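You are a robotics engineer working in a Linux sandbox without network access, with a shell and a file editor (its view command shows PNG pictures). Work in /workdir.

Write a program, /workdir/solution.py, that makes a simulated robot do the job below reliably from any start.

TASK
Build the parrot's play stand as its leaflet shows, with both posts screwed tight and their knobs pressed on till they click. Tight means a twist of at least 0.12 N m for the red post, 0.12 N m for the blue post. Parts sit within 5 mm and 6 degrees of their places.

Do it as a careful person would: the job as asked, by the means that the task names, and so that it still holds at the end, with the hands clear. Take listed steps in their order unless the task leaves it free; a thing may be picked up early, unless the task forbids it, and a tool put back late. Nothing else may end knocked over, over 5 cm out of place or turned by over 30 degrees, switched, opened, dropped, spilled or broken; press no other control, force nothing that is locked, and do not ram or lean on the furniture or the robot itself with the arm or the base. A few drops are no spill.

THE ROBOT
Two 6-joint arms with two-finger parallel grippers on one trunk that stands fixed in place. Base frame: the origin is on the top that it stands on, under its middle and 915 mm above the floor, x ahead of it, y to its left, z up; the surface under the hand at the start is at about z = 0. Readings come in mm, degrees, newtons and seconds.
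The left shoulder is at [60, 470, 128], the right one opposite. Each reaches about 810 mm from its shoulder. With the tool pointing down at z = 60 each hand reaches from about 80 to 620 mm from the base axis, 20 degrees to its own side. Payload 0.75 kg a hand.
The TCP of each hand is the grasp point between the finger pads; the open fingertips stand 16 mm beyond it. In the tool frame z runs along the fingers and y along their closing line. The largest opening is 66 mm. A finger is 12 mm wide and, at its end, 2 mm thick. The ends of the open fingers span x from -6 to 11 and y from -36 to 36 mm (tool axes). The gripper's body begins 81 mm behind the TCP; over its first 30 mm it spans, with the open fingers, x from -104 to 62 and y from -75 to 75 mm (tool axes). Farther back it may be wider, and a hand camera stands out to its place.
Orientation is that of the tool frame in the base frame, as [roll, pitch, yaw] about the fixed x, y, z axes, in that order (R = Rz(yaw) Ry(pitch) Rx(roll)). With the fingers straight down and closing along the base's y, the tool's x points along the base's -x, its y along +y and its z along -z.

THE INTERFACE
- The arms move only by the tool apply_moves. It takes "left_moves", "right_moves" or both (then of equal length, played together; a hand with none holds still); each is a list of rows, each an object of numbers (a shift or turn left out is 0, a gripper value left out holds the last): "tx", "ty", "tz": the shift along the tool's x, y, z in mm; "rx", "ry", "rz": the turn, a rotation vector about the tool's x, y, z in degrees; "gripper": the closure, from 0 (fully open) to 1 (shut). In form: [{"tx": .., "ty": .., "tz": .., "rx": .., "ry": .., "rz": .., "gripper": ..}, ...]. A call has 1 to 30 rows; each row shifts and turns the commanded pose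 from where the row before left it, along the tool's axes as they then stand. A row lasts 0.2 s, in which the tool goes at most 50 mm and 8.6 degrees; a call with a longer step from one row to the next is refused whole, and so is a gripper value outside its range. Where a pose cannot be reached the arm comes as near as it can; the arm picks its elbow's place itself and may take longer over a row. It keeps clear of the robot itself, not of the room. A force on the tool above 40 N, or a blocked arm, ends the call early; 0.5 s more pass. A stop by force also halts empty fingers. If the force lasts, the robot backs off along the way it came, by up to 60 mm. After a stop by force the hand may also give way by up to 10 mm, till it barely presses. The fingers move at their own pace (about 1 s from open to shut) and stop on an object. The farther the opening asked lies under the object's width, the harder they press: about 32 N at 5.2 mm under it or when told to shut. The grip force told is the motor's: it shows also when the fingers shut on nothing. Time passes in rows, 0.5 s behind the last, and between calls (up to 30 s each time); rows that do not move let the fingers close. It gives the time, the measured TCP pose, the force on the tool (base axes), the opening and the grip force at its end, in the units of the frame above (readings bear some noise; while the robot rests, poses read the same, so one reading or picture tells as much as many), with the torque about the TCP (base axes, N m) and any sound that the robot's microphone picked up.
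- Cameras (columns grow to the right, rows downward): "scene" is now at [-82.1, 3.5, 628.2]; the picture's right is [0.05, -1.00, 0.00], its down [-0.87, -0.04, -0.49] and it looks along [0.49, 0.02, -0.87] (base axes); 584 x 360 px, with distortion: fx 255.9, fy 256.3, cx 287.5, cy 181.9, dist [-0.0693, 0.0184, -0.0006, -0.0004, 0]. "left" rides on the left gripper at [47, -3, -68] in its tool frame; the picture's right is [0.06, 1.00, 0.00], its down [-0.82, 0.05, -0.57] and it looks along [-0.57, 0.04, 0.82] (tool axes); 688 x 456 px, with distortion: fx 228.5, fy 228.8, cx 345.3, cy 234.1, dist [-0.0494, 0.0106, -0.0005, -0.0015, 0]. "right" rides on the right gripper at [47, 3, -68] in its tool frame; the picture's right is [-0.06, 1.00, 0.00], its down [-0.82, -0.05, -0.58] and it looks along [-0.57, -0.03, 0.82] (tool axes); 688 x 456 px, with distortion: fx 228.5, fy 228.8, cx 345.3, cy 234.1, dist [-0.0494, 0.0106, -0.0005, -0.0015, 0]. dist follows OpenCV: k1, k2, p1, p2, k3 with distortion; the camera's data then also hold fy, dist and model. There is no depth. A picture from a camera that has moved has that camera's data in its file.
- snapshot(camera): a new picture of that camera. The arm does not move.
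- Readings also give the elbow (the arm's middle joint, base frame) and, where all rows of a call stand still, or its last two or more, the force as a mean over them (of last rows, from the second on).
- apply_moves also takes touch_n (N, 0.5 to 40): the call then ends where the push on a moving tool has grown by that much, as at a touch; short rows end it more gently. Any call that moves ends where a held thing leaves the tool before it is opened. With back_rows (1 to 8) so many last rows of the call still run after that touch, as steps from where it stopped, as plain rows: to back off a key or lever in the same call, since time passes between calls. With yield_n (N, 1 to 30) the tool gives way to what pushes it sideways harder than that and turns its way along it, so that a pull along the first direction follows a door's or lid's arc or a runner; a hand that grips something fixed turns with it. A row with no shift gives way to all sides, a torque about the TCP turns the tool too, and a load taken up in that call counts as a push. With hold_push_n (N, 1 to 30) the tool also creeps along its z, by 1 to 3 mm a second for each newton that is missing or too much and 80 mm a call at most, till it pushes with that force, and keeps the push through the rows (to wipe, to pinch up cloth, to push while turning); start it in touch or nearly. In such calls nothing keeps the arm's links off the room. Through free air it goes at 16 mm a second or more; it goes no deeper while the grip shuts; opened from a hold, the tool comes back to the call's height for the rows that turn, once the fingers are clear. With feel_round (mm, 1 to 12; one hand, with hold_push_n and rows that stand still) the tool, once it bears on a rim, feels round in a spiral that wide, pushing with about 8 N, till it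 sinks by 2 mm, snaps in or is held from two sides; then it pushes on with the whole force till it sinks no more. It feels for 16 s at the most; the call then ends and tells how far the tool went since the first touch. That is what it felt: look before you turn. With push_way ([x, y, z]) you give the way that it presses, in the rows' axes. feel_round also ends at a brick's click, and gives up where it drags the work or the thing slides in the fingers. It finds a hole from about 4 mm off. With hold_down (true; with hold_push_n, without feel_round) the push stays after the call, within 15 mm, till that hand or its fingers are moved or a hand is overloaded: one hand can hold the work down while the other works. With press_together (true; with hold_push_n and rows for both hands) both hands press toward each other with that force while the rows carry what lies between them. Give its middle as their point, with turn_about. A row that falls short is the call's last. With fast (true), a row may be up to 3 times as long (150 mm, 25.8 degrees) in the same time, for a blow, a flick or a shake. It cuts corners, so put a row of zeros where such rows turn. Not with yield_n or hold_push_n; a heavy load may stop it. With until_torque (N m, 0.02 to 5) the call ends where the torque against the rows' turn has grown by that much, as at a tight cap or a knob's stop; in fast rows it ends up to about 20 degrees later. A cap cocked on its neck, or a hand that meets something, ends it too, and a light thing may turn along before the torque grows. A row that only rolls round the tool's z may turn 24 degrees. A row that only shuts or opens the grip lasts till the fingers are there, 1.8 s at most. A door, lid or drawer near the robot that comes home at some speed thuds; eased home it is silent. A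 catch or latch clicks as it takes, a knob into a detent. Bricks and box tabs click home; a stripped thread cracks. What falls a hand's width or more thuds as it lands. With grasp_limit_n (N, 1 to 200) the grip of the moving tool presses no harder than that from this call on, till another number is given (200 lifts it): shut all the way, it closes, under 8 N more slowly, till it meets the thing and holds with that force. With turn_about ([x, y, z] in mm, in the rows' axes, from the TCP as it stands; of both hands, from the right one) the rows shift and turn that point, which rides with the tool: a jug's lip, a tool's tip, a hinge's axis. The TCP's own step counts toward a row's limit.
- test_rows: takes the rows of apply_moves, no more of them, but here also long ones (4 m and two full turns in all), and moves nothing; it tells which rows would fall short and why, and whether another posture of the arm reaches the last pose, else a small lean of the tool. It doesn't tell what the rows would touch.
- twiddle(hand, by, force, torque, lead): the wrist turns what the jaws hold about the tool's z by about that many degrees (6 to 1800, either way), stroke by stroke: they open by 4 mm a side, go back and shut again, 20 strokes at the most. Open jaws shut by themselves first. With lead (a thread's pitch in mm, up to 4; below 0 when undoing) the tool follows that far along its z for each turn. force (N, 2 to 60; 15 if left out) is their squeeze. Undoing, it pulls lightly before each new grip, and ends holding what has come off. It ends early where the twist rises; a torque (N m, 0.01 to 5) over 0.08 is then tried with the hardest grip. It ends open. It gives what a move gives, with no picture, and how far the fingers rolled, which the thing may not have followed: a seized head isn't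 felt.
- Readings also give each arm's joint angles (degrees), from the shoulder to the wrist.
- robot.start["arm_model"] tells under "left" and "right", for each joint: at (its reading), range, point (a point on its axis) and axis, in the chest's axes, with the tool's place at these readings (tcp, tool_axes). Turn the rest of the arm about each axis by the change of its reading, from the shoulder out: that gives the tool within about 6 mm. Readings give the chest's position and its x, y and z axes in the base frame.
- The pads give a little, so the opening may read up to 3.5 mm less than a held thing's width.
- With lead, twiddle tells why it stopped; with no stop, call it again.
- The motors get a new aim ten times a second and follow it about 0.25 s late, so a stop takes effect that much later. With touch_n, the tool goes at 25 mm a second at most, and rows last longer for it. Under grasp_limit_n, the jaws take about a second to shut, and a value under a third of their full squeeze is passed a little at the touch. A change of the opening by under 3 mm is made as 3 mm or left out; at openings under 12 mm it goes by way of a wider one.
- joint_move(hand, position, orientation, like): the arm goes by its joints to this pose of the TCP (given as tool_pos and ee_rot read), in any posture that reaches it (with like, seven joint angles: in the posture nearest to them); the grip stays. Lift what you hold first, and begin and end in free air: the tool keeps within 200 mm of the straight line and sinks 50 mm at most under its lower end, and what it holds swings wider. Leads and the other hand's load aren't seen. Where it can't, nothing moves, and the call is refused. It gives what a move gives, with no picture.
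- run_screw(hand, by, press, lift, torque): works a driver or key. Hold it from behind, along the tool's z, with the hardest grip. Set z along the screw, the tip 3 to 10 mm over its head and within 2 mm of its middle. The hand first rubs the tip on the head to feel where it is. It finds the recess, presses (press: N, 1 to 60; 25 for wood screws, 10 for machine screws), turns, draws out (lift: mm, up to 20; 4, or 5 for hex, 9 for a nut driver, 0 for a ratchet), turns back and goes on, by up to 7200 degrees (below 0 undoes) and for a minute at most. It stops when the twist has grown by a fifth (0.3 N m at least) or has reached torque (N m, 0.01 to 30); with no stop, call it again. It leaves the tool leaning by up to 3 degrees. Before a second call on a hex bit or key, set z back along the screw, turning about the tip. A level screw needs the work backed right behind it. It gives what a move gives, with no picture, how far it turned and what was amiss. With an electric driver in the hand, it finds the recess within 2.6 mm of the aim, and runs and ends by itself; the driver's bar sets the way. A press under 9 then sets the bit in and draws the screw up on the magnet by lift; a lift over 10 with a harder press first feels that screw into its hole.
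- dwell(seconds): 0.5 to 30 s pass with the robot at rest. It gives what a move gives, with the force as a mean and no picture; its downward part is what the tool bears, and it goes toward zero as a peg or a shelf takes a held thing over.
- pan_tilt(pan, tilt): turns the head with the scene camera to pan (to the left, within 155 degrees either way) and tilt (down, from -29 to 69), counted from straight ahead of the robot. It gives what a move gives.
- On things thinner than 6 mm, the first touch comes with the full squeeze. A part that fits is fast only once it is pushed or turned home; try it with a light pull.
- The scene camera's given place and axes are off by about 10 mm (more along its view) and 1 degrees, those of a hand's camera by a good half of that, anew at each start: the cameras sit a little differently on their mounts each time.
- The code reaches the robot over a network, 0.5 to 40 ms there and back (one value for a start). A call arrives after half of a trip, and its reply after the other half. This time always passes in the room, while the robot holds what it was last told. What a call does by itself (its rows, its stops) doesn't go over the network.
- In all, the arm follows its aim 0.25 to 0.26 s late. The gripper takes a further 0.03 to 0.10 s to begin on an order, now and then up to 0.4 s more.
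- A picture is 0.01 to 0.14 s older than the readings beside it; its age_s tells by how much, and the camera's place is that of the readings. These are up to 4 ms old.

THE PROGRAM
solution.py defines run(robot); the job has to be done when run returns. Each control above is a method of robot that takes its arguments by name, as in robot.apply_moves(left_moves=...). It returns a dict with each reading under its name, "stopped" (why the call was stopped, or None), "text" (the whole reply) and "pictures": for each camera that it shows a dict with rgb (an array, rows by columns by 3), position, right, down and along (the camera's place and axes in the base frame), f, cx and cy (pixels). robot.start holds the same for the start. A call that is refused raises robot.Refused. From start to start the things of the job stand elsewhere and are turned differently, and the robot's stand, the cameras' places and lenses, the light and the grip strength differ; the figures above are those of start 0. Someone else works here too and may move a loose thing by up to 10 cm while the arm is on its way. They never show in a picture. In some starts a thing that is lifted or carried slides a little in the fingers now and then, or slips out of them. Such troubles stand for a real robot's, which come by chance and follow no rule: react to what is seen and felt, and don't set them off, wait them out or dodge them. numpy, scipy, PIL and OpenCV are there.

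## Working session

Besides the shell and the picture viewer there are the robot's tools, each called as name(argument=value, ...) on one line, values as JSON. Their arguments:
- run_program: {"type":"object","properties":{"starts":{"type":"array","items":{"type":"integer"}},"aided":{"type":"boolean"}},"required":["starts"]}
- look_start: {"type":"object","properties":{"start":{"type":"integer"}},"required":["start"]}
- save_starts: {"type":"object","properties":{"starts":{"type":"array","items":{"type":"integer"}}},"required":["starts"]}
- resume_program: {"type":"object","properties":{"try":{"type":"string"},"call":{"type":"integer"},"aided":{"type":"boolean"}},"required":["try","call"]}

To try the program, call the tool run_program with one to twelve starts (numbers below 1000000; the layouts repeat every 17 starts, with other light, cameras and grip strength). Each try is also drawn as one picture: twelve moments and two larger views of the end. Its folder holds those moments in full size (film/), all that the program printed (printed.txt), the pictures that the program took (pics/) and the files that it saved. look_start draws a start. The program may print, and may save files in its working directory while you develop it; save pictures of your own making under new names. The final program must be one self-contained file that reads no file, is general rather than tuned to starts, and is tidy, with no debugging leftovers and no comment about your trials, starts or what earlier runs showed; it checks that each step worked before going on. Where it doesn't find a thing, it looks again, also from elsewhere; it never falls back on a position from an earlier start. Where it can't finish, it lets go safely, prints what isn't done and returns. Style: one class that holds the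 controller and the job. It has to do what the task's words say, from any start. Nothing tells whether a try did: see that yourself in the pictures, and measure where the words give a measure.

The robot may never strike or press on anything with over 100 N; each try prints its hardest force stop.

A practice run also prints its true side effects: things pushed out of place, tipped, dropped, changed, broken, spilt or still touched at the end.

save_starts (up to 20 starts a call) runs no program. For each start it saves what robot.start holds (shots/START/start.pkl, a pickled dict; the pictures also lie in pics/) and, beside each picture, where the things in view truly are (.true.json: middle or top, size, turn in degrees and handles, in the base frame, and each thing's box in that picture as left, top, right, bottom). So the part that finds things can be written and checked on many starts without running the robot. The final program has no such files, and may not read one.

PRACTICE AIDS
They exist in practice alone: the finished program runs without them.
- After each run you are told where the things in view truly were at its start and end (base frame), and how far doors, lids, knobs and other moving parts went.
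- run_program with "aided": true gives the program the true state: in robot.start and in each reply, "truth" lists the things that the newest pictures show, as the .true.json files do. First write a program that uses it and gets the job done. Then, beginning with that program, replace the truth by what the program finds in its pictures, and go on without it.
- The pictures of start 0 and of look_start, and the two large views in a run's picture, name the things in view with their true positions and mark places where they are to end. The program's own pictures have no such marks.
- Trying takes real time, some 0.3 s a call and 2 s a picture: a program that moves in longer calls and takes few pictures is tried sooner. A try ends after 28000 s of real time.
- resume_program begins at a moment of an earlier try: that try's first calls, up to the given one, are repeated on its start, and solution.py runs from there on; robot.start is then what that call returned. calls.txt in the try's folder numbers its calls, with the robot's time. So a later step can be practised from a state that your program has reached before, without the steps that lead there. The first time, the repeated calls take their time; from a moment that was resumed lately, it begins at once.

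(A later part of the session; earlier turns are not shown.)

```bash
cd /workdir; cat src/i_handling.py
```

```text
    # ------------------------------------------------------------ steering by sight

    def other(self, arm):
        return self.arms[HANDS[arm.hand == 'left']]

    def tool_for(self, arm, node, place):
        return place if node is arm.tool else place @ inverse(node.place)

    def look_both(self, arm):
        """Looks with a hand's camera, and with the other one if it is watching; each thing keeps its better match."""
        self.look(arm.hand)
        if self.watching:
            matches = [(thing.share, thing.shown) for thing in self.known()]
            self.look(self.other(arm).hand)
            for thing, match in zip(self.known(), matches):
                thing.share, thing.shown = max(match, (thing.share, thing.shown), key=lambda match: match[0] * min(match[1], 15))

    def after_contact(self, arm):
        self.loosen(self.base, (0.5, 0.5, 0, 0, 0, 0.2))
        self.allow_slip(arm, 0.7)
        self.look_both(arm)

    def offsets(self, arm, node, goal, landing=False):
        """How a node, the tool or what it holds, lies to a goal.

        errors holds the sideways misses of its two ends, its tilt and its height, and rates how each joint changes
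        them.  With landing, the misses and the tilt are those that it would have if the shoulder alone lowered it there.
        """
        place, slopes = self.locate(node)
        joints, misses = slopes[:, arm.at[:6]], apply(place, node.ends) - apply(goal, node.ends)
        shifts = np.array([joints[:3] + cross(joints[3:].T, end).T for end in apply(place, node.ends)])
        both = np.c_[np.r_[misses[:, :2].ravel(), gap(goal, place)[3:5], misses[:, 2].mean()],
                     np.vstack([*shifts[:, :2], joints[3:5], shifts[:, 2].mean(0)])]
        if landing:
            both[:6] -= np.outer(both[:6, 2], both[6] / both[6, 2])
        return Record(errors=both[:, 0], rates=both[:, 1:], aside=sideways(both[:, 0]), tilt=length(both[4:6, 0]),
                      height=both[6, 0], lowest=misses[:, 2].min(), highest=misses[:, 2].max())

    def approach(self, arm, node, goal, now, height, leave):
        """Takes a step toward a pose so high over the goal: by the wrist if that will do, else by the whole arm."""
        errors = now.errors - height * np.eye(7)[6]
        if now.aside > 45 or now.tilt > 30:
            raise Trouble(f'the {arm.hand} hand is far from where it should be')
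        change = trim(errors, now.rates, WRIST)
        if abs((errors + now.rates @ change)[6]) > leave:
            change = trim(errors, now.rates, WRIST + SHOULDER_JOINT)
        rest = errors + now.rates @ change
        if now.aside < 6 and abs(errors[6]) < 12 and sideways(rest) < 0.4 and length(rest[4:6]) < 1.4:
            self.creep(arm, change)
        else:
            self.glide(arm, self.tool_for(arm, node, shifted(goal, height * Z)), 6.0)

    def steer(self, arm, node, goal, within, tries=3, looked=False, target=None):
        """Brings a node to the pose that goal() gives, with a look before each step; a target has to stay in its place."""
        for attempt in range(tries + 3):
            if attempt or not looked:
                self.look(arm.hand)
            if target and target.share < 0.3 and target.shown > 15:
                raise Trouble(f'the {target.name} is not where it was')
            now, leave = self.offsets(arm, node, goal()), max(within, 1.8)
            self.report('  miss', now.errors, now.aside)
            spare = 2.0 * max(attempt - tries + 1, 0)
            if now.aside < within + spare and max(abs(now.height), now.tilt) < leave + spare:
                return
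            self.approach(arm, node, goal(), now, 0, leave - 0.5)
        raise Trouble(f'the {arm.hand} hand does not get where it should')

    def reach(self, arm, tool):
        q = self.joints_to(arm, tool)
        if leeway(q - arm.errors[:6]) < -2.5:
            raise Trouble(f'the {arm.hand} arm cannot reach')
        self.travel(arm, q)

    def back_off(self, arm, distance):
        self.glide(arm, self.where(arm.tool) @ pose(-distance * Z))

    def lift(self, arm, height):
        """Raises the tool straight up, or by the shoulder alone where the arm is too far stretched for that."""
        tool = shifted(self.where(arm.tool), height * Z)
        if self.reaches(arm, tool):
            self.glide(arm, tool, 10.0, free=False)
        else:
            self.creep(arm, height / self.offsets(arm, arm.tool, tool).rates[6, 1] * SHOULDER_JOINT, free=False)

    # ------------------------------------------------------------ taking and leaving

    def descents(self, thing, tools, rise):
        """The ways of the tool that lower a part from so high to where the tool has these poses, and back off from it."""
        led = shifted(tools[..., None, :, :], np.linspace(rise, 0, int(rise / 45) + 2)[:, None] * Z)
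        return np.concatenate([led, led[..., -1:, :, :] @ pose(-thing.style.back * Z)], -3)

    def rate_descents(self, arm, thing, tools, rise):
        return self.rate(arm, self.descents(thing, tools, rise), thing.style.width + 15)[0]

    def choose(self, thing, start, end, rise):
        """The best way to take a part at start, given that it is to be lowered to end from so high."""
        best, style = Record(cost=np.inf), thing.style
        holds = style.turns @ style.holds[:, None]
        taken = start @ holds
        for arm in self.arms.values():
            costs, _ = self.rate(arm, np.stack([taken @ pose(-style.back * Z), taken, shifted(taken, 30 * Z)], 2), style.opening)
            usable = np.flatnonzero(costs.min(1) < np.inf)
            for kind, onward in zip(usable, self.rate_descents(arm, thing, end @ holds[usable], rise)):
                cost = style.costs[kind] + costs[kind].min() + onward.min()
                if cost < best.cost:
                    best = Record(cost=cost, arm=arm, hold=style.holds[kind], turn=style.turns[costs[kind].argmin()])
        return best

    def check_hold(self, arm):
        """Looks at the held part, which may have slid down between the fingers by more than a look would follow."""
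        thing, held, picture = arm.held, arm.held.place, self.take_picture(arm.hand)
        self.allow_slip(arm, 1)
        self.look(arm.hand, picture)
        before, down = self.memory(), -self.where(arm.tool)[2, :3] * [1, 0, 1]
        best = Record(merit=(2 * thing.share - 0.92) * thing.shown + 4, belief=before, match=(thing.share, thing.shown))
        self.report('  slide', 0, best.merit, thing.share, thing.shown)
        for slide in (7, 14, 22, 30):
            self.put(thing, shifted(held, slide * down), np.full(6, 0.5), arm.tool)
            self.covariance[np.ix_(thing.at[:3], thing.at[:3])] += np.outer(4 * down, 4 * down)
            self.allow_slip(arm, 2)
            self.study(arm.camera, picture, [thing], self.other_arms(arm.hand))
            merit = (2 * thing.share - 1) * thing.shown
            self.report('  slide', slide, merit, thing.share, thing.shown)
            if merit > best.merit and thing.share > 0.6:
                best = Record(merit=merit, belief=self.memory(), match=(thing.share, thing.shown))
            self.recall(before)
        self.recall(best.belief)
        thing.share, thing.shown = best.match

    def take(self, thing, way):
        """Picks a part up."""
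        def hold(back=0.0):
            return self.where(thing) @ way.turn @ way.hold @ pose(-back * Z)

        def come_over(height):
            self.park(self.other(arm))
            arm.closure = 1 - style.opening / OPEN
            self.reach(arm, shifted(hold(style.back), height * Z))

        arm, style, heights = way.arm, thing.style, np.array([45, 30, 15, 0])
        come_over(heights[(self.rate(arm, shifted(hold(style.back), heights[:, None] * Z)[:, None], style.opening)[0] < np.inf).argmax()])
        if self.check_on_parts(arm):
            raise Trouble('a part has been moved')
        come_over(0)
        self.loosen(thing, (1.5, 1.5, 0, 0, 0, turnable(thing.form, thing.place)))
        picture = self.look(arm.hand)
        self.report('at hand', thing.share, thing.shown)
        if thing.share < 0.65 and self.has_moved(arm.hand, picture, thing) or thing.share < 0.4:
            raise Trouble(f'the {thing.name} is not where it was')
        self.steer(arm, arm.tool, lambda: hold(style.back), 2.5, 2, looked=True, target=thing)
        self.glide(arm, hold(), 8.0)
        self.steer(arm, arm.tool, hold, 1.5, 2, target=thing)
        self.grip(arm, 0, grasp_limit_n=200)
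        self.report('gripped', thing.name, arm.opening, self.reading[arm.hand + '_finger_force'])
        if not -6 < arm.opening - style.width < 3:
            raise Trouble(f'the fingers have missed the {thing.name}')
        start = self.where(thing) @ way.turn
        self.put(thing, inverse(self.where(arm.tool)) @ start, np.full(6, 1.2), arm.tool)
        arm.held, arm.grasped = thing, arm.opening
        self.lift(arm, 30)
        self.check_hold(arm)
        self.report('in hand', gap(inverse(way.hold), thing.place))
        risen = self.offsets(arm, thing, start)
        if risen.highest < 6:
            self.let_go(arm)
            self.put(thing, start, (3, 3, 0.7, 0.5, 0.5, 3 * turnable(thing.form, start)))
            raise Trouble(f'the {thing.name} has slid back to where it was')
        if risen.lowest < 22:
            self.lift(arm, 35 - risen.lowest)

    def carry(self, arm, ends, rise):
        """Takes the held part to so high over the best of these poses, and tells which that is."""
        thing = arm.held
        for attempt in range(3):
            held = thing.place
            tools = ends @ inverse(held)
            costs = self.rate_descents(arm, thing, tools, rise)
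            if costs.min() == np.inf:
                raise Trouble(f'the {thing.name} cannot be put there as it is held')
            self.reach(arm, shifted(tools[costs.argmin()], rise * Z))
            self.check_hold(arm)
            self.report('slid', gap(held, thing.place), thing.share, thing.shown)
            if length(gap(held, thing.place).reshape(2, 3)).max() < 7:
                break
        return costs.argmin()

    def let_go(self, arm, parent=None, fall=0.0):
        """Opens the fingers round the held part, which will drop by about fall, and backs off from it."""
        thing, arm.held = arm.held, None
        place = self.where(thing) if parent is None else inverse(self.where(parent)) @ self.where(thing)
        self.put(thing, shifted(place, -fall * Z), np.full(6, 1.5) + [0, 0, fall / 2, 0, 0, 0], parent)
        self.grip(arm, thing.style.width + 15)
        self.back_off(arm, thing.style.back)
        self.look_both(arm)

    def free_spots(self, thing):
        """Lists of poses at which a part could rest: on the base, and then on the bare table between the arms."""
        lies = thing.form.lies[0][None] if thing.kind != 'post' else about(2, np.arange(0, 360, 45.0)) @ thing.form.lies[1]
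        others = [other for other in self.known() if other is not thing and other is not self.base]
        spots = (self.where(self.base) @ pose(lattice([0], (-70, -30), [BASE_TOP]))[:, None] @ lies).reshape(-1, 4, 4)
        yield [spot for spot in spots if self.room(moved_spheres(spot, thing.form.beads), others).min() > 15 and thing.kind != 'post']
        for arm in self.arms.values():
            self.park(arm)
        picture = self.look('scene')
        xs, ys = np.arange(20.0, 520, 4), np.arange(-260.0, 260, 4)
        pixels = pixels_of(picture, lattice(xs, ys, [0])).reshape(len(xs), len(ys), 2)
        light, strength = [cv2.medianBlur(sample(image, pixels), 5) for image in (picture.light, picture.strength)]
        bare = (light > np.percentile(light, 85) - 0.17) & (strength < 0.11) & in_view(picture, pixels)
        room = 4 * cv2.distanceTransform(np.pad(bare, 1).astype(np.uint8), cv2.DIST_L2, 5)[1:-1, 1:-1]
        spots = (pose(lattice(xs[::4], ys[::4], [0]))[:, None] @ lies).reshape(-1, 4, 4)
        beads = moved_spheres(spots, thing.form.beads)
        spots = spots[(sample(room, (beads[..., 1::-1] - [ys[0], xs[0]]) / 4) > beads[..., 3] + 8).all(1)]
        yield spots[np.argsort(np.max([length(spots[:, :3, 3] - shoulder) for shoulder in SHOULDERS.values()], 0))][:40]

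    def hand_over(self, thing, worth):
        """Sets a part down at a spot from where it can be taken to its seat, if both ways cost less than it is worth."""
        best = (worth, None, None)
        for spots in self.free_spots(thing):
            for spot in spots:
                onward = self.choose(thing, spot, self.seat_of(thing), thing.style.rise)
                way = self.choose(thing, self.where(thing), spot, 25) if onward.cost < best[0] else onward
                if way.cost + onward.cost < best[0]:
                    best = (way.cost + onward.cost, way, spot)
            if best[1]:
                break
        _, way, spot = best
        if way:
            self.report('hand over', best[0], spot[:3, 3], way.arm.hand)
            self.take(thing, way)
            self.set_down(way.arm, spot[None])

    def set_down(self, arm, spots):
        """Leaves the held part at the best of these spots, from as low as the hand can get with it."""
        thing = arm.held
        ends = (np.asarray(spots)[:, None] @ thing.style.turns).reshape(-1, 4, 4)
        fall = next((fall for fall in (0, 4, 7, 14, 23, 33) if
                     self.rate_descents(arm, thing, self.tool_for(arm, thing, shifted(ends, fall * Z)), 25).min() < 6 + fall / 4), 33)
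        spot = ends[self.carry(arm, shifted(ends, fall * Z), 25)]
        self.steer(arm, thing, lambda: shifted(spot, (15 + fall) * Z), 4.0, 1)
        spot = pose(np.r_[self.where(thing)[:2, 3], spot[2, 3]], spot[:3, :3])
        self.glide(arm, self.tool_for(arm, thing, shifted(spot, (fall - 2) * Z)), 4.0, free=False)
        self.let_go(arm)
        self.put(thing, spot, (3, 3, 0.7, 0.3, 0.3, 3 * turnable(thing.form, spot)))
        self.look(arm.hand)

    def put_aside(self, arm):
        """Leaves the held part at any free spot."""
        for spots in self.free_spots(arm.held):
            try:
                if len(spots):
                    return self.set_down(arm, spots)
            except Trouble:
                if not arm.held:
                    raise
        raise Trouble(f'there is no room to put the {arm.held.name} down')

    # ------------------------------------------------------------ fitting

    def seat_of(self, thing):
        return self.where(self.base) @ thing.seat

    def is_seated(self, thing):
        """Whether a part is believed to rest at its seat, fast or not."""
        if not thing.found or self.holder(thing):
            return False
        place = inverse(self.seat_of(thing)) @ self.where(thing)
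        ends = apply(place, thing.ends)
        misses = min(ends - thing.ends, ends[::-1] - thing.ends, key=lambda misses: length(misses).max())
        upright = angle_between(place[:3, 2], Z) <= thing.style.tilt
        return upright and length(misses[:, :2]).max() < 5 and -4 < misses[:, 2].min() and misses[:, 2].max() < thing.style.rest + 4

    def hover(self, arm, goal, within):
        """Brings the held part just over goal(), to where it is about to land on it."""
        for attempt in range(8):
            now = self.offsets(arm, arm.held, goal(), landing=True)
            self.report('  aim', now.errors, now.aside)
            if now.aside < within + 0.9 and now.tilt < 1.6 and 0.7 < now.lowest and now.height < 11 or attempt == 7:
                return now
            self.approach(arm, arm.held, goal(), now, 4.5 + now.height - now.lowest, 2.5)
            self.look_both(arm)

    def work_in(self, arm, goal, depth, rubs=RUBS):
        """Rubs the held part about on what it bears on till it has sunk so far under goal(); tells whether it did.

        Each rub aims so far short along the part's x, and swings it so far along its x, along its y and about its z.
        A part that has begun to sink is pushed on instead.
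        """
        rubs, pushes = list(rubs), 2
        while True:
            self.after_contact(arm)
            now = self.offsets(arm, arm.held, goal(0))
            self.report('rim', now.errors, now.highest)
            sinking = pushes > 0 and now.height < -1.7 and now.highest < -0.6
            if now.highest < -depth or not (rubs or sinking) or now.aside > 7 or now.tilt > 5:
                return now.highest < -depth
            rub, pushes = RUBS[0] if sinking else rubs.pop(0), pushes - sinking
            aim = goal(rub[0])
            now = self.offsets(arm, arm.held, aim)
            across = unit(np.cross(Z, np.diff(apply(aim, arm.held.ends), axis=0)[0]))[:2]
            swings = np.array([np.tile(aim[:2, 0], 2), np.tile(aim[:2, 1], 2), np.r_[across, -across]]) * np.c_[list(rub[1:])]
            steps = [trim(np.r_[errors, 0, 0, 0], now.rates, WRIST, level=True) for errors in (now.errors[:4], *swings)]
            down = (1.8 if sinking else 0.9) + max(now.lowest, 0)
            self.wiggle(arm, steps[0] - down / now.rates[6, 1] * SHOULDER_JOINT, np.array(steps[1:]))

    def pass_rim(self, arm, seat, rim, within):
        """Lowers the held part past a rim; seat(height) gives its pose that high over its seat."""
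        def goal(short):
            return shifted(seat(rim), aside) @ pose(-short * np.sign(cant) * X) @ about(1, cant)

        thing, style = arm.held, arm.held.style
        cants = style.cant * np.array(BOTH)
        cant = cants[self.rate(arm, (seat(rim) @ about(1, cants) @ inverse(thing.place))[:, None], arm.opening)[0].argmin()]
        drift = np.zeros(3)
        for attempt in range(7):
            aside = 0.35 * np.sqrt(attempt) * turn(137 * attempt * Z) @ X - drift
            now = self.hover(arm, lambda: goal(style.rubs[0][0]), within)
            change = trim(np.r_[now.errors[:6], 0], now.rates, WRIST)
            self.creep(arm, change - (now.highest + now.rates[6] @ change + 3.5) / now.rates[6, 1] * SHOULDER_JOINT, free=False)
            if self.work_in(arm, goal, 2.2, style.rubs):
                return
            now = self.offsets(arm, thing, seat(rim))
            drift[:2] = np.clip(0.5 * drift[:2] + 0.25 * (now.errors[:2] + now.errors[2:4]), -1.2, 1.2)
            self.lift(arm, 6 - min(now.lowest, 0))
            self.after_contact(arm)
            if self.rate_descents(arm, thing, self.tool_for(arm, thing, seat(0))[None], rim)[0] == np.inf:
                raise Trouble(f'the {thing.name} has turned too far in the fingers')
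        raise Trouble(f'the {thing.name} does not go in')

    def fetch(self, thing):
        """Takes a part so that it can be brought to its seat, by way of the other hand if need be."""
        for attempt in range(2):
            way = self.choose(thing, self.where(thing), self.seat_of(thing), thing.style.rise)
            if way.cost < (np.inf if attempt else 8):
                self.report('way', thing.name, way.cost, way.arm.hand, way.hold[:3, 3])
                return self.take(thing, way)
            if not attempt:
                self.hand_over(thing, way.cost - 2)
        raise Blocked(f'no hand can take the {thing.name} to its place')

    def bring(self, arm):
        """Takes the held part to its seat and leaves it there."""
        thing, style = arm.held, arm.held.style
        spin = style.turns[self.carry(arm, self.seat_of(thing) @ style.turns, style.rise)]

        def seat(height):
            return shifted(self.seat_of(thing) @ spin, height * Z)

        self.checkpoint('hover')
        way = self.descents(thing, self.tool_for(arm, thing, seat(0)), style.rise)
        self.watching = style.within[-1] < 1 and self.watch(self.other(arm), apply(seat(style.rims[-1] + 3), style.ends), way)
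        self.look_both(arm)
        if self.base.share < 0.3 and self.base.shown > 40:
            self.base.found = False
            raise Trouble('the base is not where it was')
        for rim, within in zip(style.rims, style.within):
            self.pass_rim(arm, seat, rim, within)
        low = style.rest + style.fall
        for height in np.linspace(rim - 5, low - 2.5, int(rim / 45) + 2)[1:]:
            self.glide(arm, self.tool_for(arm, thing, seat(height)), 5.0, free=False)
            if height > low:
                self.after_contact(arm)
        if not self.work_in(arm, lambda short: seat(low + 3), 0):
            raise Trouble(f'the {thing.name} does not go all the way down')
        self.let_go(arm, self.base, max(gap(seat(style.rest), self.where(thing))[2], 0) if style.fall else 0)
        self.watching = False
        self.report('left at', gap(seat(0), self.where(thing)), thing.share, thing.shown)
        if not self.is_seated(thing) or thing.share < 0.35 and thing.shown > 15:
            raise Trouble(f'the {thing.name} has not stayed in its place')
```

```bash
cd /workdir; cat src/g_motion.py; sed -n 60,160p src/e_arm.py
```

```text
    # ------------------------------------------------------------ room
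    # Joint angles in plans are the true ones; as_told() turns them into readings.

    def posture(self, arm):
        return arm.q + arm.errors[:6] + arm.errors[6:] * burdens(arm.hand, arm.q)

    def as_told(self, arm, q):
        return q - arm.errors[:6] - arm.errors[6:] * burdens(arm.hand, q - arm.errors[:6])

    def footing(self, arm):
        return arm.tool.parent.place @ pose(-SHOULDERS[arm.hand])

    def joints_to(self, arm, tools, near=np.zeros(6)):
        return joints_for(arm.hand, inverse(self.footing(arm)) @ tools @ inverse(arm.tool.place), near)

    def arm_spheres(self, arm, q=None, opening=None):
        spheres = arm_spheres(arm.hand, self.posture(arm) if q is None else q, arm.opening if opening is None else opening)
        spheres[..., :3] = apply(self.footing(arm), spheres[..., :3])
        return spheres

    def room(self, spheres, things):
        """The distance of each sphere from the things and the surroundings, as far as it matters."""
        least = np.minimum(spheres[..., 2] - spheres[..., 3], 35.0)
        scene = [(thing.form, self.where(thing)) for thing in things] + [(form, np.eye(4)) for form in SURROUNDINGS]
        scene += [(HOLDERS[thing.kind], thing.home) for thing in things if thing.kind in HOLDERS and thing.parent is self.base]
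        for form, place in scene:
            points = apply(inverse(place), spheres[..., :3])
            near = (np.abs(points - form.middle) < form.half + spheres[..., 3:] + 35).all(-1)
            if near.any():
                distances = np.min([distance_to(solid, points[near]) for solid in form.solids], 0)
                least[near] = np.minimum(least[near], distances - spheres[near][:, 3])
        return least

    def clearances(self, arm, q, opening=None, alone=False):
        """How far each sphere of the arm keeps from everything else at these postures, its own foot and limbs included.

        Unless alone, what it holds counts as part of it, and the other arm as an obstacle.
        """
        spheres = self.arm_spheres(arm, q, opening)
        limbs = spheres[..., -LIMBS:, :]
        own = np.concatenate([limbs[..., :LIMBS // 2 + 2, :], limbs[..., :1, :] + FOOT], -2)
        floors, is_limb = np.zeros(spheres.shape[-2]), np.arange(spheres.shape[-2]) >= spheres.shape[-2] - LIMBS
        floors[FINGERS:] = TRAY_RIM
        floors[:-LIMBS] += TALLEST_PART * self.surveying
        if arm.held and not alone:
            tools, count = self.footing(arm) @ links(arm.hand, q)[0], len(arm.held.form.beads)
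            spheres = np.concatenate([spheres, moved_spheres(tools @ arm.held.place, arm.held.form.beads)], -2)
            floors, is_limb = np.r_[floors, np.full(count, TRAY_FLOOR)], np.pad(is_limb, (0, count))
        least = np.min([self.room(spheres, [thing for thing in self.known() if thing is not arm.held]),
                        spheres[..., 2] - spheres[..., 3] - floors, np.where(is_limb, np.inf, sphere_gaps(spheres, own) - 5)], 0)
        return least if alone else np.minimum(least, sphere_gaps(spheres, self.other_arms(arm.hand)) - 12)

    def rate(self, arm, tools, opening):
        """Costs and joint angles for a stack of ways, each a list of tool poses; the cost is infinite where one fails."""
        q = self.joints_to(arm, tools)
        spare = leeway(q - arm.errors[:6]).min(-1)
        fine = (spare > 0) & (np.abs(q[..., 4]).min(-1) > 10) & (np.abs(np.diff(q, axis=-2, prepend=q[..., :1, :])).max((-1, -2)) < 45)
        costs = np.full(fine.shape, np.inf)
        if fine.any():
            clear = np.concatenate([self.clearances(arm, some, opening, alone=True).min(-2)
                                    for some in np.array_split(q[fine], fine.sum() // 100 + 1)])
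            groups = np.stack([group.min(-1) for group in np.split(clear, [TIPS, FINGERS], -1)], -1)
            costs[fine] = np.where((groups > [-1.5, 0, 2]).all(-1), 0, np.inf) + (
                3 * (np.maximum(1 - groups / [4, 9, 28], 0) ** 2).sum(-1) + np.maximum(12 - spare[fine], 0) / 8
                + np.maximum(np.abs(q[fine][:, 0, 3]) - 20, 0) / 60 + np.abs(q[fine][:, 0, 5]) / 400
                + np.maximum(30 - np.abs(q[fine][:, 0, 4]), 0) / 20 + np.maximum(58 - q[fine][..., 2].min(-1), 0) / 10)
        return costs, q

    def plan(self, arm, goal, margin=30.0):
        """A chain of postures that leads the arm to the goal with room to spare, or None."""
        start = self.posture(arm)
        ends = np.array([start, goal])
        at_ends = self.clearances(arm, ends).min(-1)

        def free(a, b):
            q = joint_way(a, b, int(np.abs((b - a) * LEVERS).sum() / 25) + 2)
            away = np.abs((q[:, None] - ends) * LEVERS).sum(-1)
            return (self.clearances(arm, q).min(-1) >= np.minimum((at_ends - 0.5 + 0.1 * away).min(1), margin)).all()

        if free(start, goal):
            return [start, goal]
        chance = np.random.default_rng(0)
        for boldness in (0.3, 0.6, 1.2):
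            vias = []
            for end, other in (ends, ends[::-1]):
                tool = links(arm.hand, end)[0]
                raised = joints_for(arm.hand, np.array([shifted(tool, (Z - back * tool[:3, 2]) * rise / (1 + back))
                                                        for back in (0, 3) for rise in (30, 70, 120, 180)]), end)
                drawn = end + chance.normal(size=(24, 6)) * [15, 15, 25, 15, 40, 40] * boldness + [0, -35 * boldness, 0, 0, 0, 0]
                drawn += (other - end) * chance.uniform(0, 0.4, (24, 1))
                vias.append([end] + [via for via in np.vstack([raised, drawn])
                                     if leeway(via - arm.errors[:6]) > 0 and abs(via[4]) > 20 and free(end, via)])
            chains = sorted(([start, a, b, goal] for a in vias[0] for b in vias[1]),
                            key=lambda chain: length(np.diff(chain, axis=0) * LEVERS).sum())
            for chain in chains[:40] + chains[40::6]:
                if free(chain[1], chain[2]):
                    return chain
        return None

    # ------------------------------------------------------------ moving

    def rows_to(self, arm, aims):
        """The rows that take the commanded pose through the aims."""
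        rows = []
        for aim in aims:
            step = gap(arm.aim, aim)
            for part in between(arm.aim, aim, int(max(length(step[:3]) / 49, length(step[3:]) / 8.5)) + 1):
                step = gap(np.eye(4), inverse(arm.aim) @ part)
                rows.append(dict(zip(('tx', 'ty', 'tz', 'rx', 'ry', 'rz'), step.tolist()), gripper=arm.closure))
                arm.aim = part
        return rows

    def command(self, arm, aims, **options):
        """Moves the commanded pose through the aims, and tells what went amiss, if anything."""
        for first in range(0, len(aims), 24):
            rows = self.rows_to(arm, aims[first:first + 24])
            for some in (rows[:30], rows[30:]):
                amiss = some and self.note(self.robot.apply_moves(**{arm.hand + '_moves': some}, **options))
                if amiss:
                    self.guess_aim(arm)
                    if arm.held:
                        self.allow_slip(arm, 3)
                        self.note(self.robot.dwell(seconds=1.0))
                    return amiss
        return None

    def guess_aim(self, arm):
        """After a stop, or a skill of the robot's own, the commanded pose is only roughly known."""
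        arm.aim, arm.aim_known = links(arm.hand, self.ahead(arm, arm.q)[0])[0], False

    def reset_aim(self, arm):
        """Tells the arm outright to stay where it is, so that rows count from a known pose again."""
        self.guess_aim(arm)
        with suppress(self.robot.Refused):
            self.note(self.robot.joint_move(hand=arm.hand, position=arm.aim[:3, 3].tolist(),
                                            orientation=Rotation.from_matrix(arm.aim[:3, :3]).as_euler('xyz', degrees=True).tolist(),
                                            like=list(self.reading[arm.hand + '_joint angles'])))
            arm.aim_known = True

    def ahead(self, arm, told, lead=np.zeros(6)):
        """The command that brings the joints to these angles, and the terms of which their trail is made up.

        lead is 1 or -1 for a joint that is moving, and 0 for one that is to stay.
        """
        load = burdens(arm.hand, told)
        terms = np.c_[load, lead, lead * np.abs(load)]
        return told + (arm.trail * terms).sum(1) + arm.bias, terms

    def track(self, arm, postures, free=True, **options):
        """Leads the arm through the postures; in free air, it learns from where it ends how its joints trail."""
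        aims, before, lead = [], arm.q, np.zeros(6)
        for q in postures:
            told = self.as_told(arm, q)
            lead = np.clip(lead + (told - before) / 0.12, -1, 1)
            aim, terms = self.ahead(arm, told, lead)
            aims.append(aim)
            before = told
        stopped = self.command(arm, links(arm.hand, np.array(aims))[0], **options)
        arm.aim_known &= not free or abs(told[4]) < 15 or np.abs((told - arm.q) * LEVERS).max() < 25
        if free and arm.aim_known and abs(told[4]) > 15:
            linked = (arm.trail_covariance @ terms[..., None])[..., 0]
            gains = linked / ((linked * terms).sum(1) + (0.18 + 0.6 * (1 - np.abs(lead))) ** 2)[:, None]
            short = np.clip(told - arm.q, -0.6, 0.6) + arm.bias
            arm.trail += gains * short[:, None]
            arm.bias = 0.55 * short
            arm.trail_covariance += (0.03 * TRAIL_SPREAD[:, None]) ** 2 * np.eye(3) - gains[:, :, None] * linked[:, None]
        return stopped

    def travel(self, arm, goal):
        """Takes the arm to a posture by a clear way."""
        if not arm.aim_known:
            self.reset_aim(arm)
        chain = self.plan(arm, goal) or self.plan(arm, goal, 12.0)
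        if not chain:
            raise Trouble(f'the {arm.hand} arm finds no clear way')
        dense = np.vstack([joint_way(a, b, 30) for a, b in zip(chain, chain[1:])])
        tools = links(arm.hand, dense)[0]
        steps = np.max([length(np.diff(tools[:, :3, 3], axis=0)) / 42, length(turn_of(inverse(tools[:-1]) @ tools[1:])) / 7.5,
                        np.abs(np.diff(dense, axis=0)).max(1) / 8], 0)
        clock = np.r_[0, np.cumsum(steps + 1e-9)]
        count = int(clock[-1]) + 1
        times = np.interp(np.arange(1, count + 4), [0, 1, count + 0.01, count + 2], [0, min(0.5, clock[-1] / 3), max(clock[-1] - 0.7, clock[-1] * 2 / 3), clock[-1]])
        self.expect_free(self.track(arm, np.array([np.interp(times, clock, joint) for joint in dense.T]).T))

    def expect_free(self, stopped):
        if stopped:
            raise Trouble(stopped)

    def reaches(self, arm, tools):
        """Whether the arm can take these poses from its present posture."""
        q = self.joints_to(arm, tools, self.posture(arm))
        return leeway(q - arm.errors[:6]).min() > min(leeway(arm.q), -2.5) - 0.5

    def glide(self, arm, tool, pace=15.0, **options):
        """Moves the tool along a straight line, by pace a row."""
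        here = self.where(arm.tool)
        step = gap(here, tool)
        tools = between(here, tool, int(max(length(step[:3]), 4 * length(step[3:])) / pace) + 1)
        if not self.reaches(arm, tools):
            raise Trouble(f'the {arm.hand} arm cannot reach')
        q = self.joints_to(arm, tools, self.posture(arm))
        self.expect_free(self.track(arm, np.vstack([q, q[-1]]), **options))

    def creep(self, arm, change, **options):
        """Turns some joints a little; the others are told to stay where their friction holds them best."""
        self.expect_free(self.track(arm, self.posture(arm) + np.outer((0.5, 1, 1), change), **options))

    def wiggle(self, arm, change, ways):
        """Turns the commanded joints by change, and swings them to and fro along three ways."""
        times = np.linspace(0, 1, 17)[1:, None]
        swings = np.sqrt(np.abs(np.sin(np.pi * times))) * np.sin(2 * np.pi * (times * [2.5, 2.5, 1.6] + [0, 0.25, 0]))
        aims = joints_for(arm.hand, arm.aim, arm.q) + np.minimum(4 * times, 1) * change + swings @ ways
        self.expect_free(self.command(arm, links(arm.hand, aims)[0]))

    def grip(self, arm, opening, **options):
        arm.closure = float(np.clip(1 - opening / OPEN, 0, 1))
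        self.command(arm, [arm.aim], **options)

    def park(self, arm):
        rest = np.array([8 * np.sign(SHOULDERS[arm.hand][1]), -32, 100, 0, 92, 0])
        if np.abs(self.posture(arm) - rest).max() > 5:
            self.travel(arm, rest)

    def take_post(self, arm, tools, costs, others):
        """Takes a hand to the cheapest of the poses that it can get to clear of other spheres; tells whether there was one."""
        if arm.closure:
            self.grip(arm, OPEN)
        more, q = self.rate(arm, tools[:, None], OPEN)
        costs = np.where(more < np.inf, costs + more + np.abs(q[:, 0, 5]) / 200, np.inf)
        roomy = (q[k, 0] for k in np.argsort(costs)[:120] if costs[k] < np.inf and self.clearances(arm, q[k]).min() > 16
                 and sphere_gaps(self.arm_spheres(arm, q[k]), others).min() > 35)
        for posture in islice(roomy, 6):
            if self.plan(arm, posture):
                self.travel(arm, posture)
                return True
        return False

    def view(self, arm, spot, distance=370.0):
        """Takes a picture of a spot on the table with a hand's camera from above, if the arm can."""
        eye, point = arm.camera.place[:3, 3], np.r_[spot, 0.0]
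        tools = (pose(point) @ ANY_YAW[:, None] @ about(1, np.array([0, -15, -30.0])) @ DOWN
                 @ pose(-eye - distance * unit([-0.27, 0, 1]))).reshape(-1, 4, 4)
        if self.take_post(arm, tools, angle_between(apply(tools, eye[None])[:, 0] - point, Z) / 15, self.other_arms(arm.hand)):
            return self.take_picture(arm.hand)
        return None

    def watch(self, arm, points, way):
        """Posts a hand's camera where it best adds to what the other hand sees of the points, out of that one's way."""
        def sharpness(cameras, spheres):
            sights = apply(inverse(cameras), points)
            seen = (np.abs(sights[..., :2]) < sights[..., 2:] * [1.2, 0.85]).all(-1) & np.array(
                [~behind_spheres(spheres, camera[:3, 3], points) for camera in cameras])
            ways = unit(points - cameras[:, None, :3, 3])[..., :2]
            return (np.eye(2) - 0.95 * ways[..., None] * ways[..., None, :]) * (seen / length(sights) ** 2)[..., None, None]

        worker, eye = self.other(arm), arm.camera.place[:3, 3]
        spheres = np.vstack([moved_spheres(self.where(thing), thing.form.beads) for thing in self.known() if thing is not self.base])
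        spheres = spheres[sphere_gaps(spheres, np.c_[points, np.zeros(len(points))]) > 25]
        tools = (pose(points.mean(0)) @ ANY_YAW[:, None, None] @ about(1, np.array([-38, -25, -10.0]))[:, None] @ DOWN
                 @ pose(-eye - np.outer((130, 170, 230, 320), unit([-0.57, 0, 1])))).reshape(-1, 4, 4)
        both = (sharpness(self.where(worker.camera)[None], spheres) + np.eye(2) / 900 ** 2
                + sharpness(tools @ arm.camera.place, np.vstack([spheres, self.arm_spheres(worker)])))
        swept = self.arm_spheres(worker, self.joints_to(worker, way, self.posture(worker))).reshape(-1, 4)
        return self.take_post(arm, tools, np.linalg.eigvalsh(both).min((1, 2)) ** -0.5 / 25, swept[~np.isnan(swept[:, 0])])

def burdens(hand, q):
    """The torque of the arm's own weight on each joint, in N m."""
    tool, points, axes = links(hand, q)
    centres = np.array([points[1:3].mean(0), points[2:4].mean(0), apply(tool, (-10, 0, -120))])
    weights = np.array([[8, 7.5, 9]] * 2 + [[0, 7.5, 9]] + [[0, 0, 9]] * 3) / 1000
    return (cross(((centres - points[:, None]) * weights[..., None]).sum(1), -Z) * axes).sum(1)


# Spheres (x, y, z, radius) in the tool's frame: a shut finger, from its tip up, and the gripper's body.
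FINGER = np.array([(2.7 + x * (11 - 0.34 * z - radius) + 0.03 * (z - 16), 1.2 - 0.1 * z + radius, z, radius)
                   for z, radius in ((14.3, 1.7), (8, 3), (0, 4.5), (-11, 6.5), (-25, 9), (-45, 12)) for x in BOTH]
                  + [(7 * x, 18, -68, 13) for x in BOTH])
GRIPPER = np.vstack([*[beads(solid, 17) for solid in (box(-19, 19, -80, 80, -106, -73), box(-42, 25, -20, 20, -138, -88),
                                                       box(-40, 40, -40, 40, -175, -130))],
                     [(53, 0, -84, 11), (48, 0, -76, 9), (36, 0, -88, 7)],
                     [(x, y, z, 15) for x, z in ((-94, -111), (-76, -120), (-56, -124)) for y in (-18, 0, 18)]])
FOOT = np.array([(0, 0, 0, 27), (0, 0, -128, 67)])  # added to the sphere at the shoulder, these give its housing and its foot
TIPS, FINGERS, LIMBS = 12, 2 * len(FINGER), 16  # how many of an arm's spheres, counted from the front or the back


def arm_spheres(hand, q, opening):
    """Spheres that fill the arm."""
    tool, points, _ = links(hand, q)
    fingers = ((FINGER + [0, opening / 2, 0, 0])[:, None] * [[1, 1, 1, 1], [1, -1, 1, 1]]).reshape(-1, 4)
    shares = np.linspace(0, 1, LIMBS // 2)[:, None]
    limbs = np.concatenate([points[..., k, None, :] * (1 - shares) + points[..., k + 1, None, :] * shares for k in (1, 2)], -2)
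    return np.concatenate([moved_spheres(tool, np.vstack([fingers, GRIPPER])),
                           np.concatenate([limbs, np.full(limbs.shape[:-1] + (1,), 48.0)], -1)], -2)


# ---------------------------------------------------------------- where each part belongs, and ways to hold it

def seats():
    """Where each part belongs, in the frame of the base and in the order of the leaflet."""
    foot, shoulder = BASE_TOP - SLOT_DEPTH, BASE_TOP - STUD + SHOULDER
    return {'red post': flat(-POST_X, POST_Y, BASE_TOP - STUD), 'blue post': flat(POST_X, POST_Y, BASE_TOP - STUD),
            'yellow ring': flat(-POST_X, POST_Y, BASE_TOP), 'green ring': flat(POST_X, POST_Y, BASE_TOP),
            'perch': flat(0, POST_Y, shoulder),
            'red knob': flat(-POST_X, POST_Y, shoulder + 18), 'blue knob': flat(POST_X, POST_Y, shoulder + 18),
            'side 1': flat(-SLOT_X, SLOT_Y, foot), 'side 2': flat(SLOT_X, SLOT_Y, foot),
            **{f'rung {k + 1}': flat(0, SLOT_Y + middle, foot + top - NOTCH_DEPTH + PEG) for k, (middle, top) in enumerate(STAIRS)},
            'cup 1': flat(-CUP_X, CUP_Y, BASE_TOP), 'cup 2': flat(CUP_X, CUP_Y, BASE_TOP)}


def hold_at(point, lean=0.0, yaw=0.0, depth=0.0, roll=0.0):
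    """A tool pose whose pads close on the point, depth beyond the TCP; it leans with its camera's side down."""
    return pose(point) @ about(0, roll) @ about(2, yaw) @ about(1, -lean) @ DOWN @ pose((-2.5, 0, -depth))


RUBS = [(0, 1.2, 1.2, 1.2)] * 3


def style(width, opening, turns, holds, rims, within, ends=(0, 0, 0), rest=0.0, fall=0.0, tilt=6.0, back=35.0, cant=0.0, rubs=RUBS):
    """How a part is handled.

    holds are pairs of a tool pose and a cost, and turns are those that leave the part as it was.  On its way down to
    its seat the part has to pass rims at the given heights, with its ends (this point and the opposite one) aimed
    within so much.  It comes to rest at a height of rest, leaning by less than tilt, and may be left to fall the last
    bit.  A cant about its y makes one edge of its foot dip in first.
    """
    return Record(width=width, opening=opening, turns=turns, rims=rims, within=within, rest=rest, fall=fall, tilt=tilt,
                  back=back, cant=cant, rubs=rubs, rise=rims[0] + 15, ends=np.outer(BOTH, ends),
                  holds=np.array([hold for hold, _ in holds]), costs=np.array([cost for _, cost in holds]))


ANY_YAW, EITHER_WAY = about(2, np.arange(0, 360, 15.0)), about(2, np.array([0.0, 180.0]))
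STYLES = {
    'post': style(22, 50, ANY_YAW, [(hold_at(height * Z, lean, depth=depth), abs(height - 52) / 12 + abs(lean - 56) / 40 + depth / 4)
                                    for height in (52, 64, 76, 100) for lean in (56, 68, 80) for depth in (2, 9)],
                  [STUD], [0.35], rest=6.5),
    'ring': style(48, OPEN, ANY_YAW, [(hold_at(9.5 * Z, 52, depth=10), 0)], [POST_LENGTH - STUD, SHOULDER - STUD], [3, 0.6], fall=6),
    'perch': style(18, 26, EITHER_WAY, [(hold_at((x, 0, 9), lean, 0, 9, roll), abs(x) / 30 + abs(lean) / 50 + abs(roll) / 25)
                                        for x in (0, -25, 25) for lean in (0, -20, 20, 35, 48) for roll in (0, -12, 12, -22, 22)],
                   [POST_LENGTH - SHOULDER], [0.6], POST_X * X),
    'knob': style(31, 52, ANY_YAW, [(hold_at(12.5 * Z, lean, depth=9), abs(lean - 20) / 30) for lean in (0, 20, 35, 50, 60)], [13], [0.5], rest=2),
    'side': style(8, 32, np.eye(4)[None], [(hold_at((0, y, z), lean, yaw), abs(y - 10) / 30 + abs(z - 72) / 40 + abs(lean) / 120)
                                           for y, z in ((17, 72), (17, 85), (0, 65), (0, 72), (-15, 55)) for yaw in (-90, 90)
                                           for lean in (0, -15, 15, -30, 30, 45)], [SLOT_DEPTH], [0.7], 70 * Y, back=60, cant=10,
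                  rubs=[(2.6, 0, 1.8, 0), (-0.3, 1.1, 0, 0.8), (-0.3, 1.2, 1.2, 1.2)]),
    'rung': style(15, 36, (EITHER_WAY[:, None] @ about(0, np.arange(-50, 51, 10.0))).reshape(-1, 4, 4),
                  [(hold_at((0, 0, 0), lean, depth=10), abs(lean) / 30) for lean in (0, -15, 15, 30)], [NOTCH_DEPTH + 2], [1.0], SLOT_X * X, tilt=180),
    'cup': style(55, OPEN, ANY_YAW, [(hold_at(33 * Z, lean, depth=2), abs(lean) / 30) for lean in (0, 15, 30, 45, 60)], [8.5], [1.0], tilt=3.5)}
SCREW_HOLD = pose((SHOULDER - 32) * Z) @ DOWN


def sideways(errors):
    """The worse of the sideways misses of two ends."""
    return length(errors[:4].reshape(2, 2)).max()


def trim(errors, rates, joints, level=False):
    """The small turn of some joints that best undoes the sideways misses of two ends, a tilt and a height."""
    weights = 1 / np.array([0.3, 0.3, 0.3, 0.3, 0.7, 0.7, 0.4 if level else 1.5])
    rates = rates * joints * weights[:, None]
    return -np.linalg.solve(rates.T @ rates + 0.4 * np.eye(6), rates.T @ (errors * weights))
```

```bash
cd /workdir; awk '$1>=205 && $1<=240' runs/051_start69/out.txt | cut -c1-200 | head -70; echo ...; grep -n "TROUBLE\|inspect\|DONE\|Giving\|Not done" runs/051_start69/out.txt | cut -c1-260
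```

```text
 206   294   look right [ 0.29 -0.04 -0.06 -0.11 -0.06 -0.08] rp:95/69 yr:88/41
 207   294   look left [-0.11  0.04 -0.03 -0.04 -0.03 -0.01] bb:98/344 rp:93/92 yr:85/37
 207   294 rim [-0.47  0.91 -0.47  0.91 -0.35  0.15 -1.93] -1.93
 209   298   look right [-0.18  0.12 -0.04 -0.03  0.01  0.01] rp:95/74 yr:85/42
 210   298   look left [ 0.08  0.11 -0.16  0.02 -0.04  0.03] bb:96/342 rp:90/97 yr:85/37
 210   298 rim [ 0.58 -0.47  0.58 -0.47 -1.02 -0.07 -7.28] -7.28
 212   301   look right [-0.    0.24  0.35 -0.02 -0.01 -0.03] rp:91/112 yr:93/35
 213   301   look left [ 0.04 -0.05  0.38 -0.01  0.03  0.01] bb:87/324 rp:92/95 bp:38/26 yr:74/37
 215   303   look right [ 0.37 -0.25 -0.17  0.02 -0.05  0.07] bb:78/61 rp:90/123 yr:79/34
 216   303   look left [-0.18  0.08 -0.06  0.06  0.04 -0.04] bb:94/256 rp:88/95 yr:80/38
 218   306   look right [-0.2  -0.26 -1.3  -0.13 -0.03  0.07] bb:96/101 rp:83/96 yr:34/34
 219   306   look left [-0.02 -0.1  -0.   -0.01 -0.01 -0.  ] bb:94/206 rp:84/98 bp:89/31 yr:77/38
 221   309   look right [ 0.66 -0.29 -0.16  0.06  0.06 -0.03] bb:84/92 rp:95/64 yr:46/39
 222   309   look left [-0.04 -0.03 -0.03 -0.03 -0.01 -0.03] bb:92/182 rp:92/104 bp:88/58 yr:73/38 s1:0/26
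 222   309 rim [ 0.18 -0.03  0.18 -0.03  0.07  0.4  -4.64] -4.64
 223   309    TRUTH yellow chew ring [338.  18.  34.] -111.0 0
 225   312   look right [ 0.24  0.29  0.29  0.09 -0.02  0.12] bb:52/116 rp:96/103 yr:52/21 pp:8/125
 226   312   look left [-0.19 -0.01 -0.3   0.07  0.03 -0.03] bb:88/220 rp:90/106 bp:83/63 yr:58/38
 226   312 left at [ 0.18 -0.31 -4.76 -0.03  0.86 -0.08] 0.59 38.46
 226   312 TROUBLE the yellow ring has not stayed in its place
 226   312 CHECKPOINT trouble real 601
 230   322   look right [-0.32 -0.79  0.46  0.09 -0.01 -0.01] bb:89/401 rp:88/74 bp:88/85 yr:57/27
 233   332   look left [-0.01  0.19  0.57  0.05 -0.05  0.1 ] bb:90/302 rp:97/110 bp:93/70 yr:88/50
 234   332   look scene [ 0.02 -0.03 -0.02  0.    0.    0.  ] bb:88/248 rp:91/23 bp:91/51
 234   332 scene bb:88/248 rk:100/15 bk:100/15 gr:100/27 pp:89/88 s1:79/65 s2:80/60 r1:90/35 r2:66/34 r3:88/35 r4:93/35 c1:85/34 c2:87/34
 236   336   look scene [ 0.04  0.02  0.02 -0.    0.    0.  ] bb:86/248 rp:91/45 bp:89/51
 236   336 TROUBLE no hand can take the yellow ring to its place
 236   336 CHECKPOINT trouble real 633
 237   336   look scene [ 0.02  0.01  0.01 -0.    0.   -0.  ] bb:86/248 rp:90/45 bp:90/51
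 237   336 scene bb:86/248 rk:100/15 bk:100/15 gr:100/27 pp:88/88 s1:79/65 s2:79/60 r1:89/35 r2:64/34 r3:86/35 r4:94/35 c1:92/34 c2:89/34
 237   336 way green ring 5.98 right [-6.34  0.   17.63]
 240   346   look scene [ 0.03 -0.03  0.02  0.    0.    0.  ] bb:93/182
 240   346 scene bb:93/182 rk:100/15 bk:100/15 gr:100/22 pp:75/47 s1:0/0 s2:80/7 r1:90/33 r2:0/0 r3:78/3 r4:91/26 c1:93/34 c2:87/34
...
116: 101   150 CHECKPOINT DONE red post real 285
183: 173   252 CHECKPOINT DONE blue post real 466
236: 226   312 TROUBLE the yellow ring has not stayed in its place
243: 236   336 TROUBLE no hand can take the yellow ring to its place
297: 287   392 CHECKPOINT DONE green ring real 757
303: 297   417 TROUBLE no hand can take the yellow ring to its place
310: 305   436 TROUBLE no hand can take the yellow ring to its place
314: 310   450 CHECKPOINT DONE yellow ring real 836
355: 348   491 CHECKPOINT DONE perch real 926
407: 397   546 CHECKPOINT DONE red knob real 1037
482: 470   630 CHECKPOINT DONE blue knob real 1200
555: 540   714 CHECKPOINT DONE side 1 real 1407
598: 581   782 CHECKPOINT DONE side 2 real 1556
629: 608   815 CHECKPOINT DONE rung 1 real 1619
662: 637   851 CHECKPOINT DONE rung 2 real 1702
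691: 660   879 CHECKPOINT DONE rung 3 real 1769
720: 683   907 CHECKPOINT DONE rung 4 real 1825
753: 711   936 CHECKPOINT DONE cup 1 real 1882
805: 757  1000 CHECKPOINT DONE cup 2 real 1993
808: 763  1015 inspect {'base': 0.9, 'red post': 0.92, 'blue post': 0.9, 'red knob': 1.0, 'blue knob': 1.0, 'yellow ring': 0.82, 'perch': 0.92, 'side 1': 0.85, 'side 2': 0.42, 'rung 1': 0.92, 'rung 2': 0.9, 'rung 3': 1.0, 'rung 4': 0.8, 'cup 1': 0.82, 'cup 2':
812: 766  1018 TROUBLE no hand can take the side 2 to its place
839: 808  1112 TROUBLE the side 2 is nowhere to be seen
863: 845  1192 TROUBLE the side 2 is nowhere to be seen
887: 882  1273 TROUBLE the side 2 is nowhere to be seen
912: 919  1353 TROUBLE the side 2 is nowhere to be seen
```

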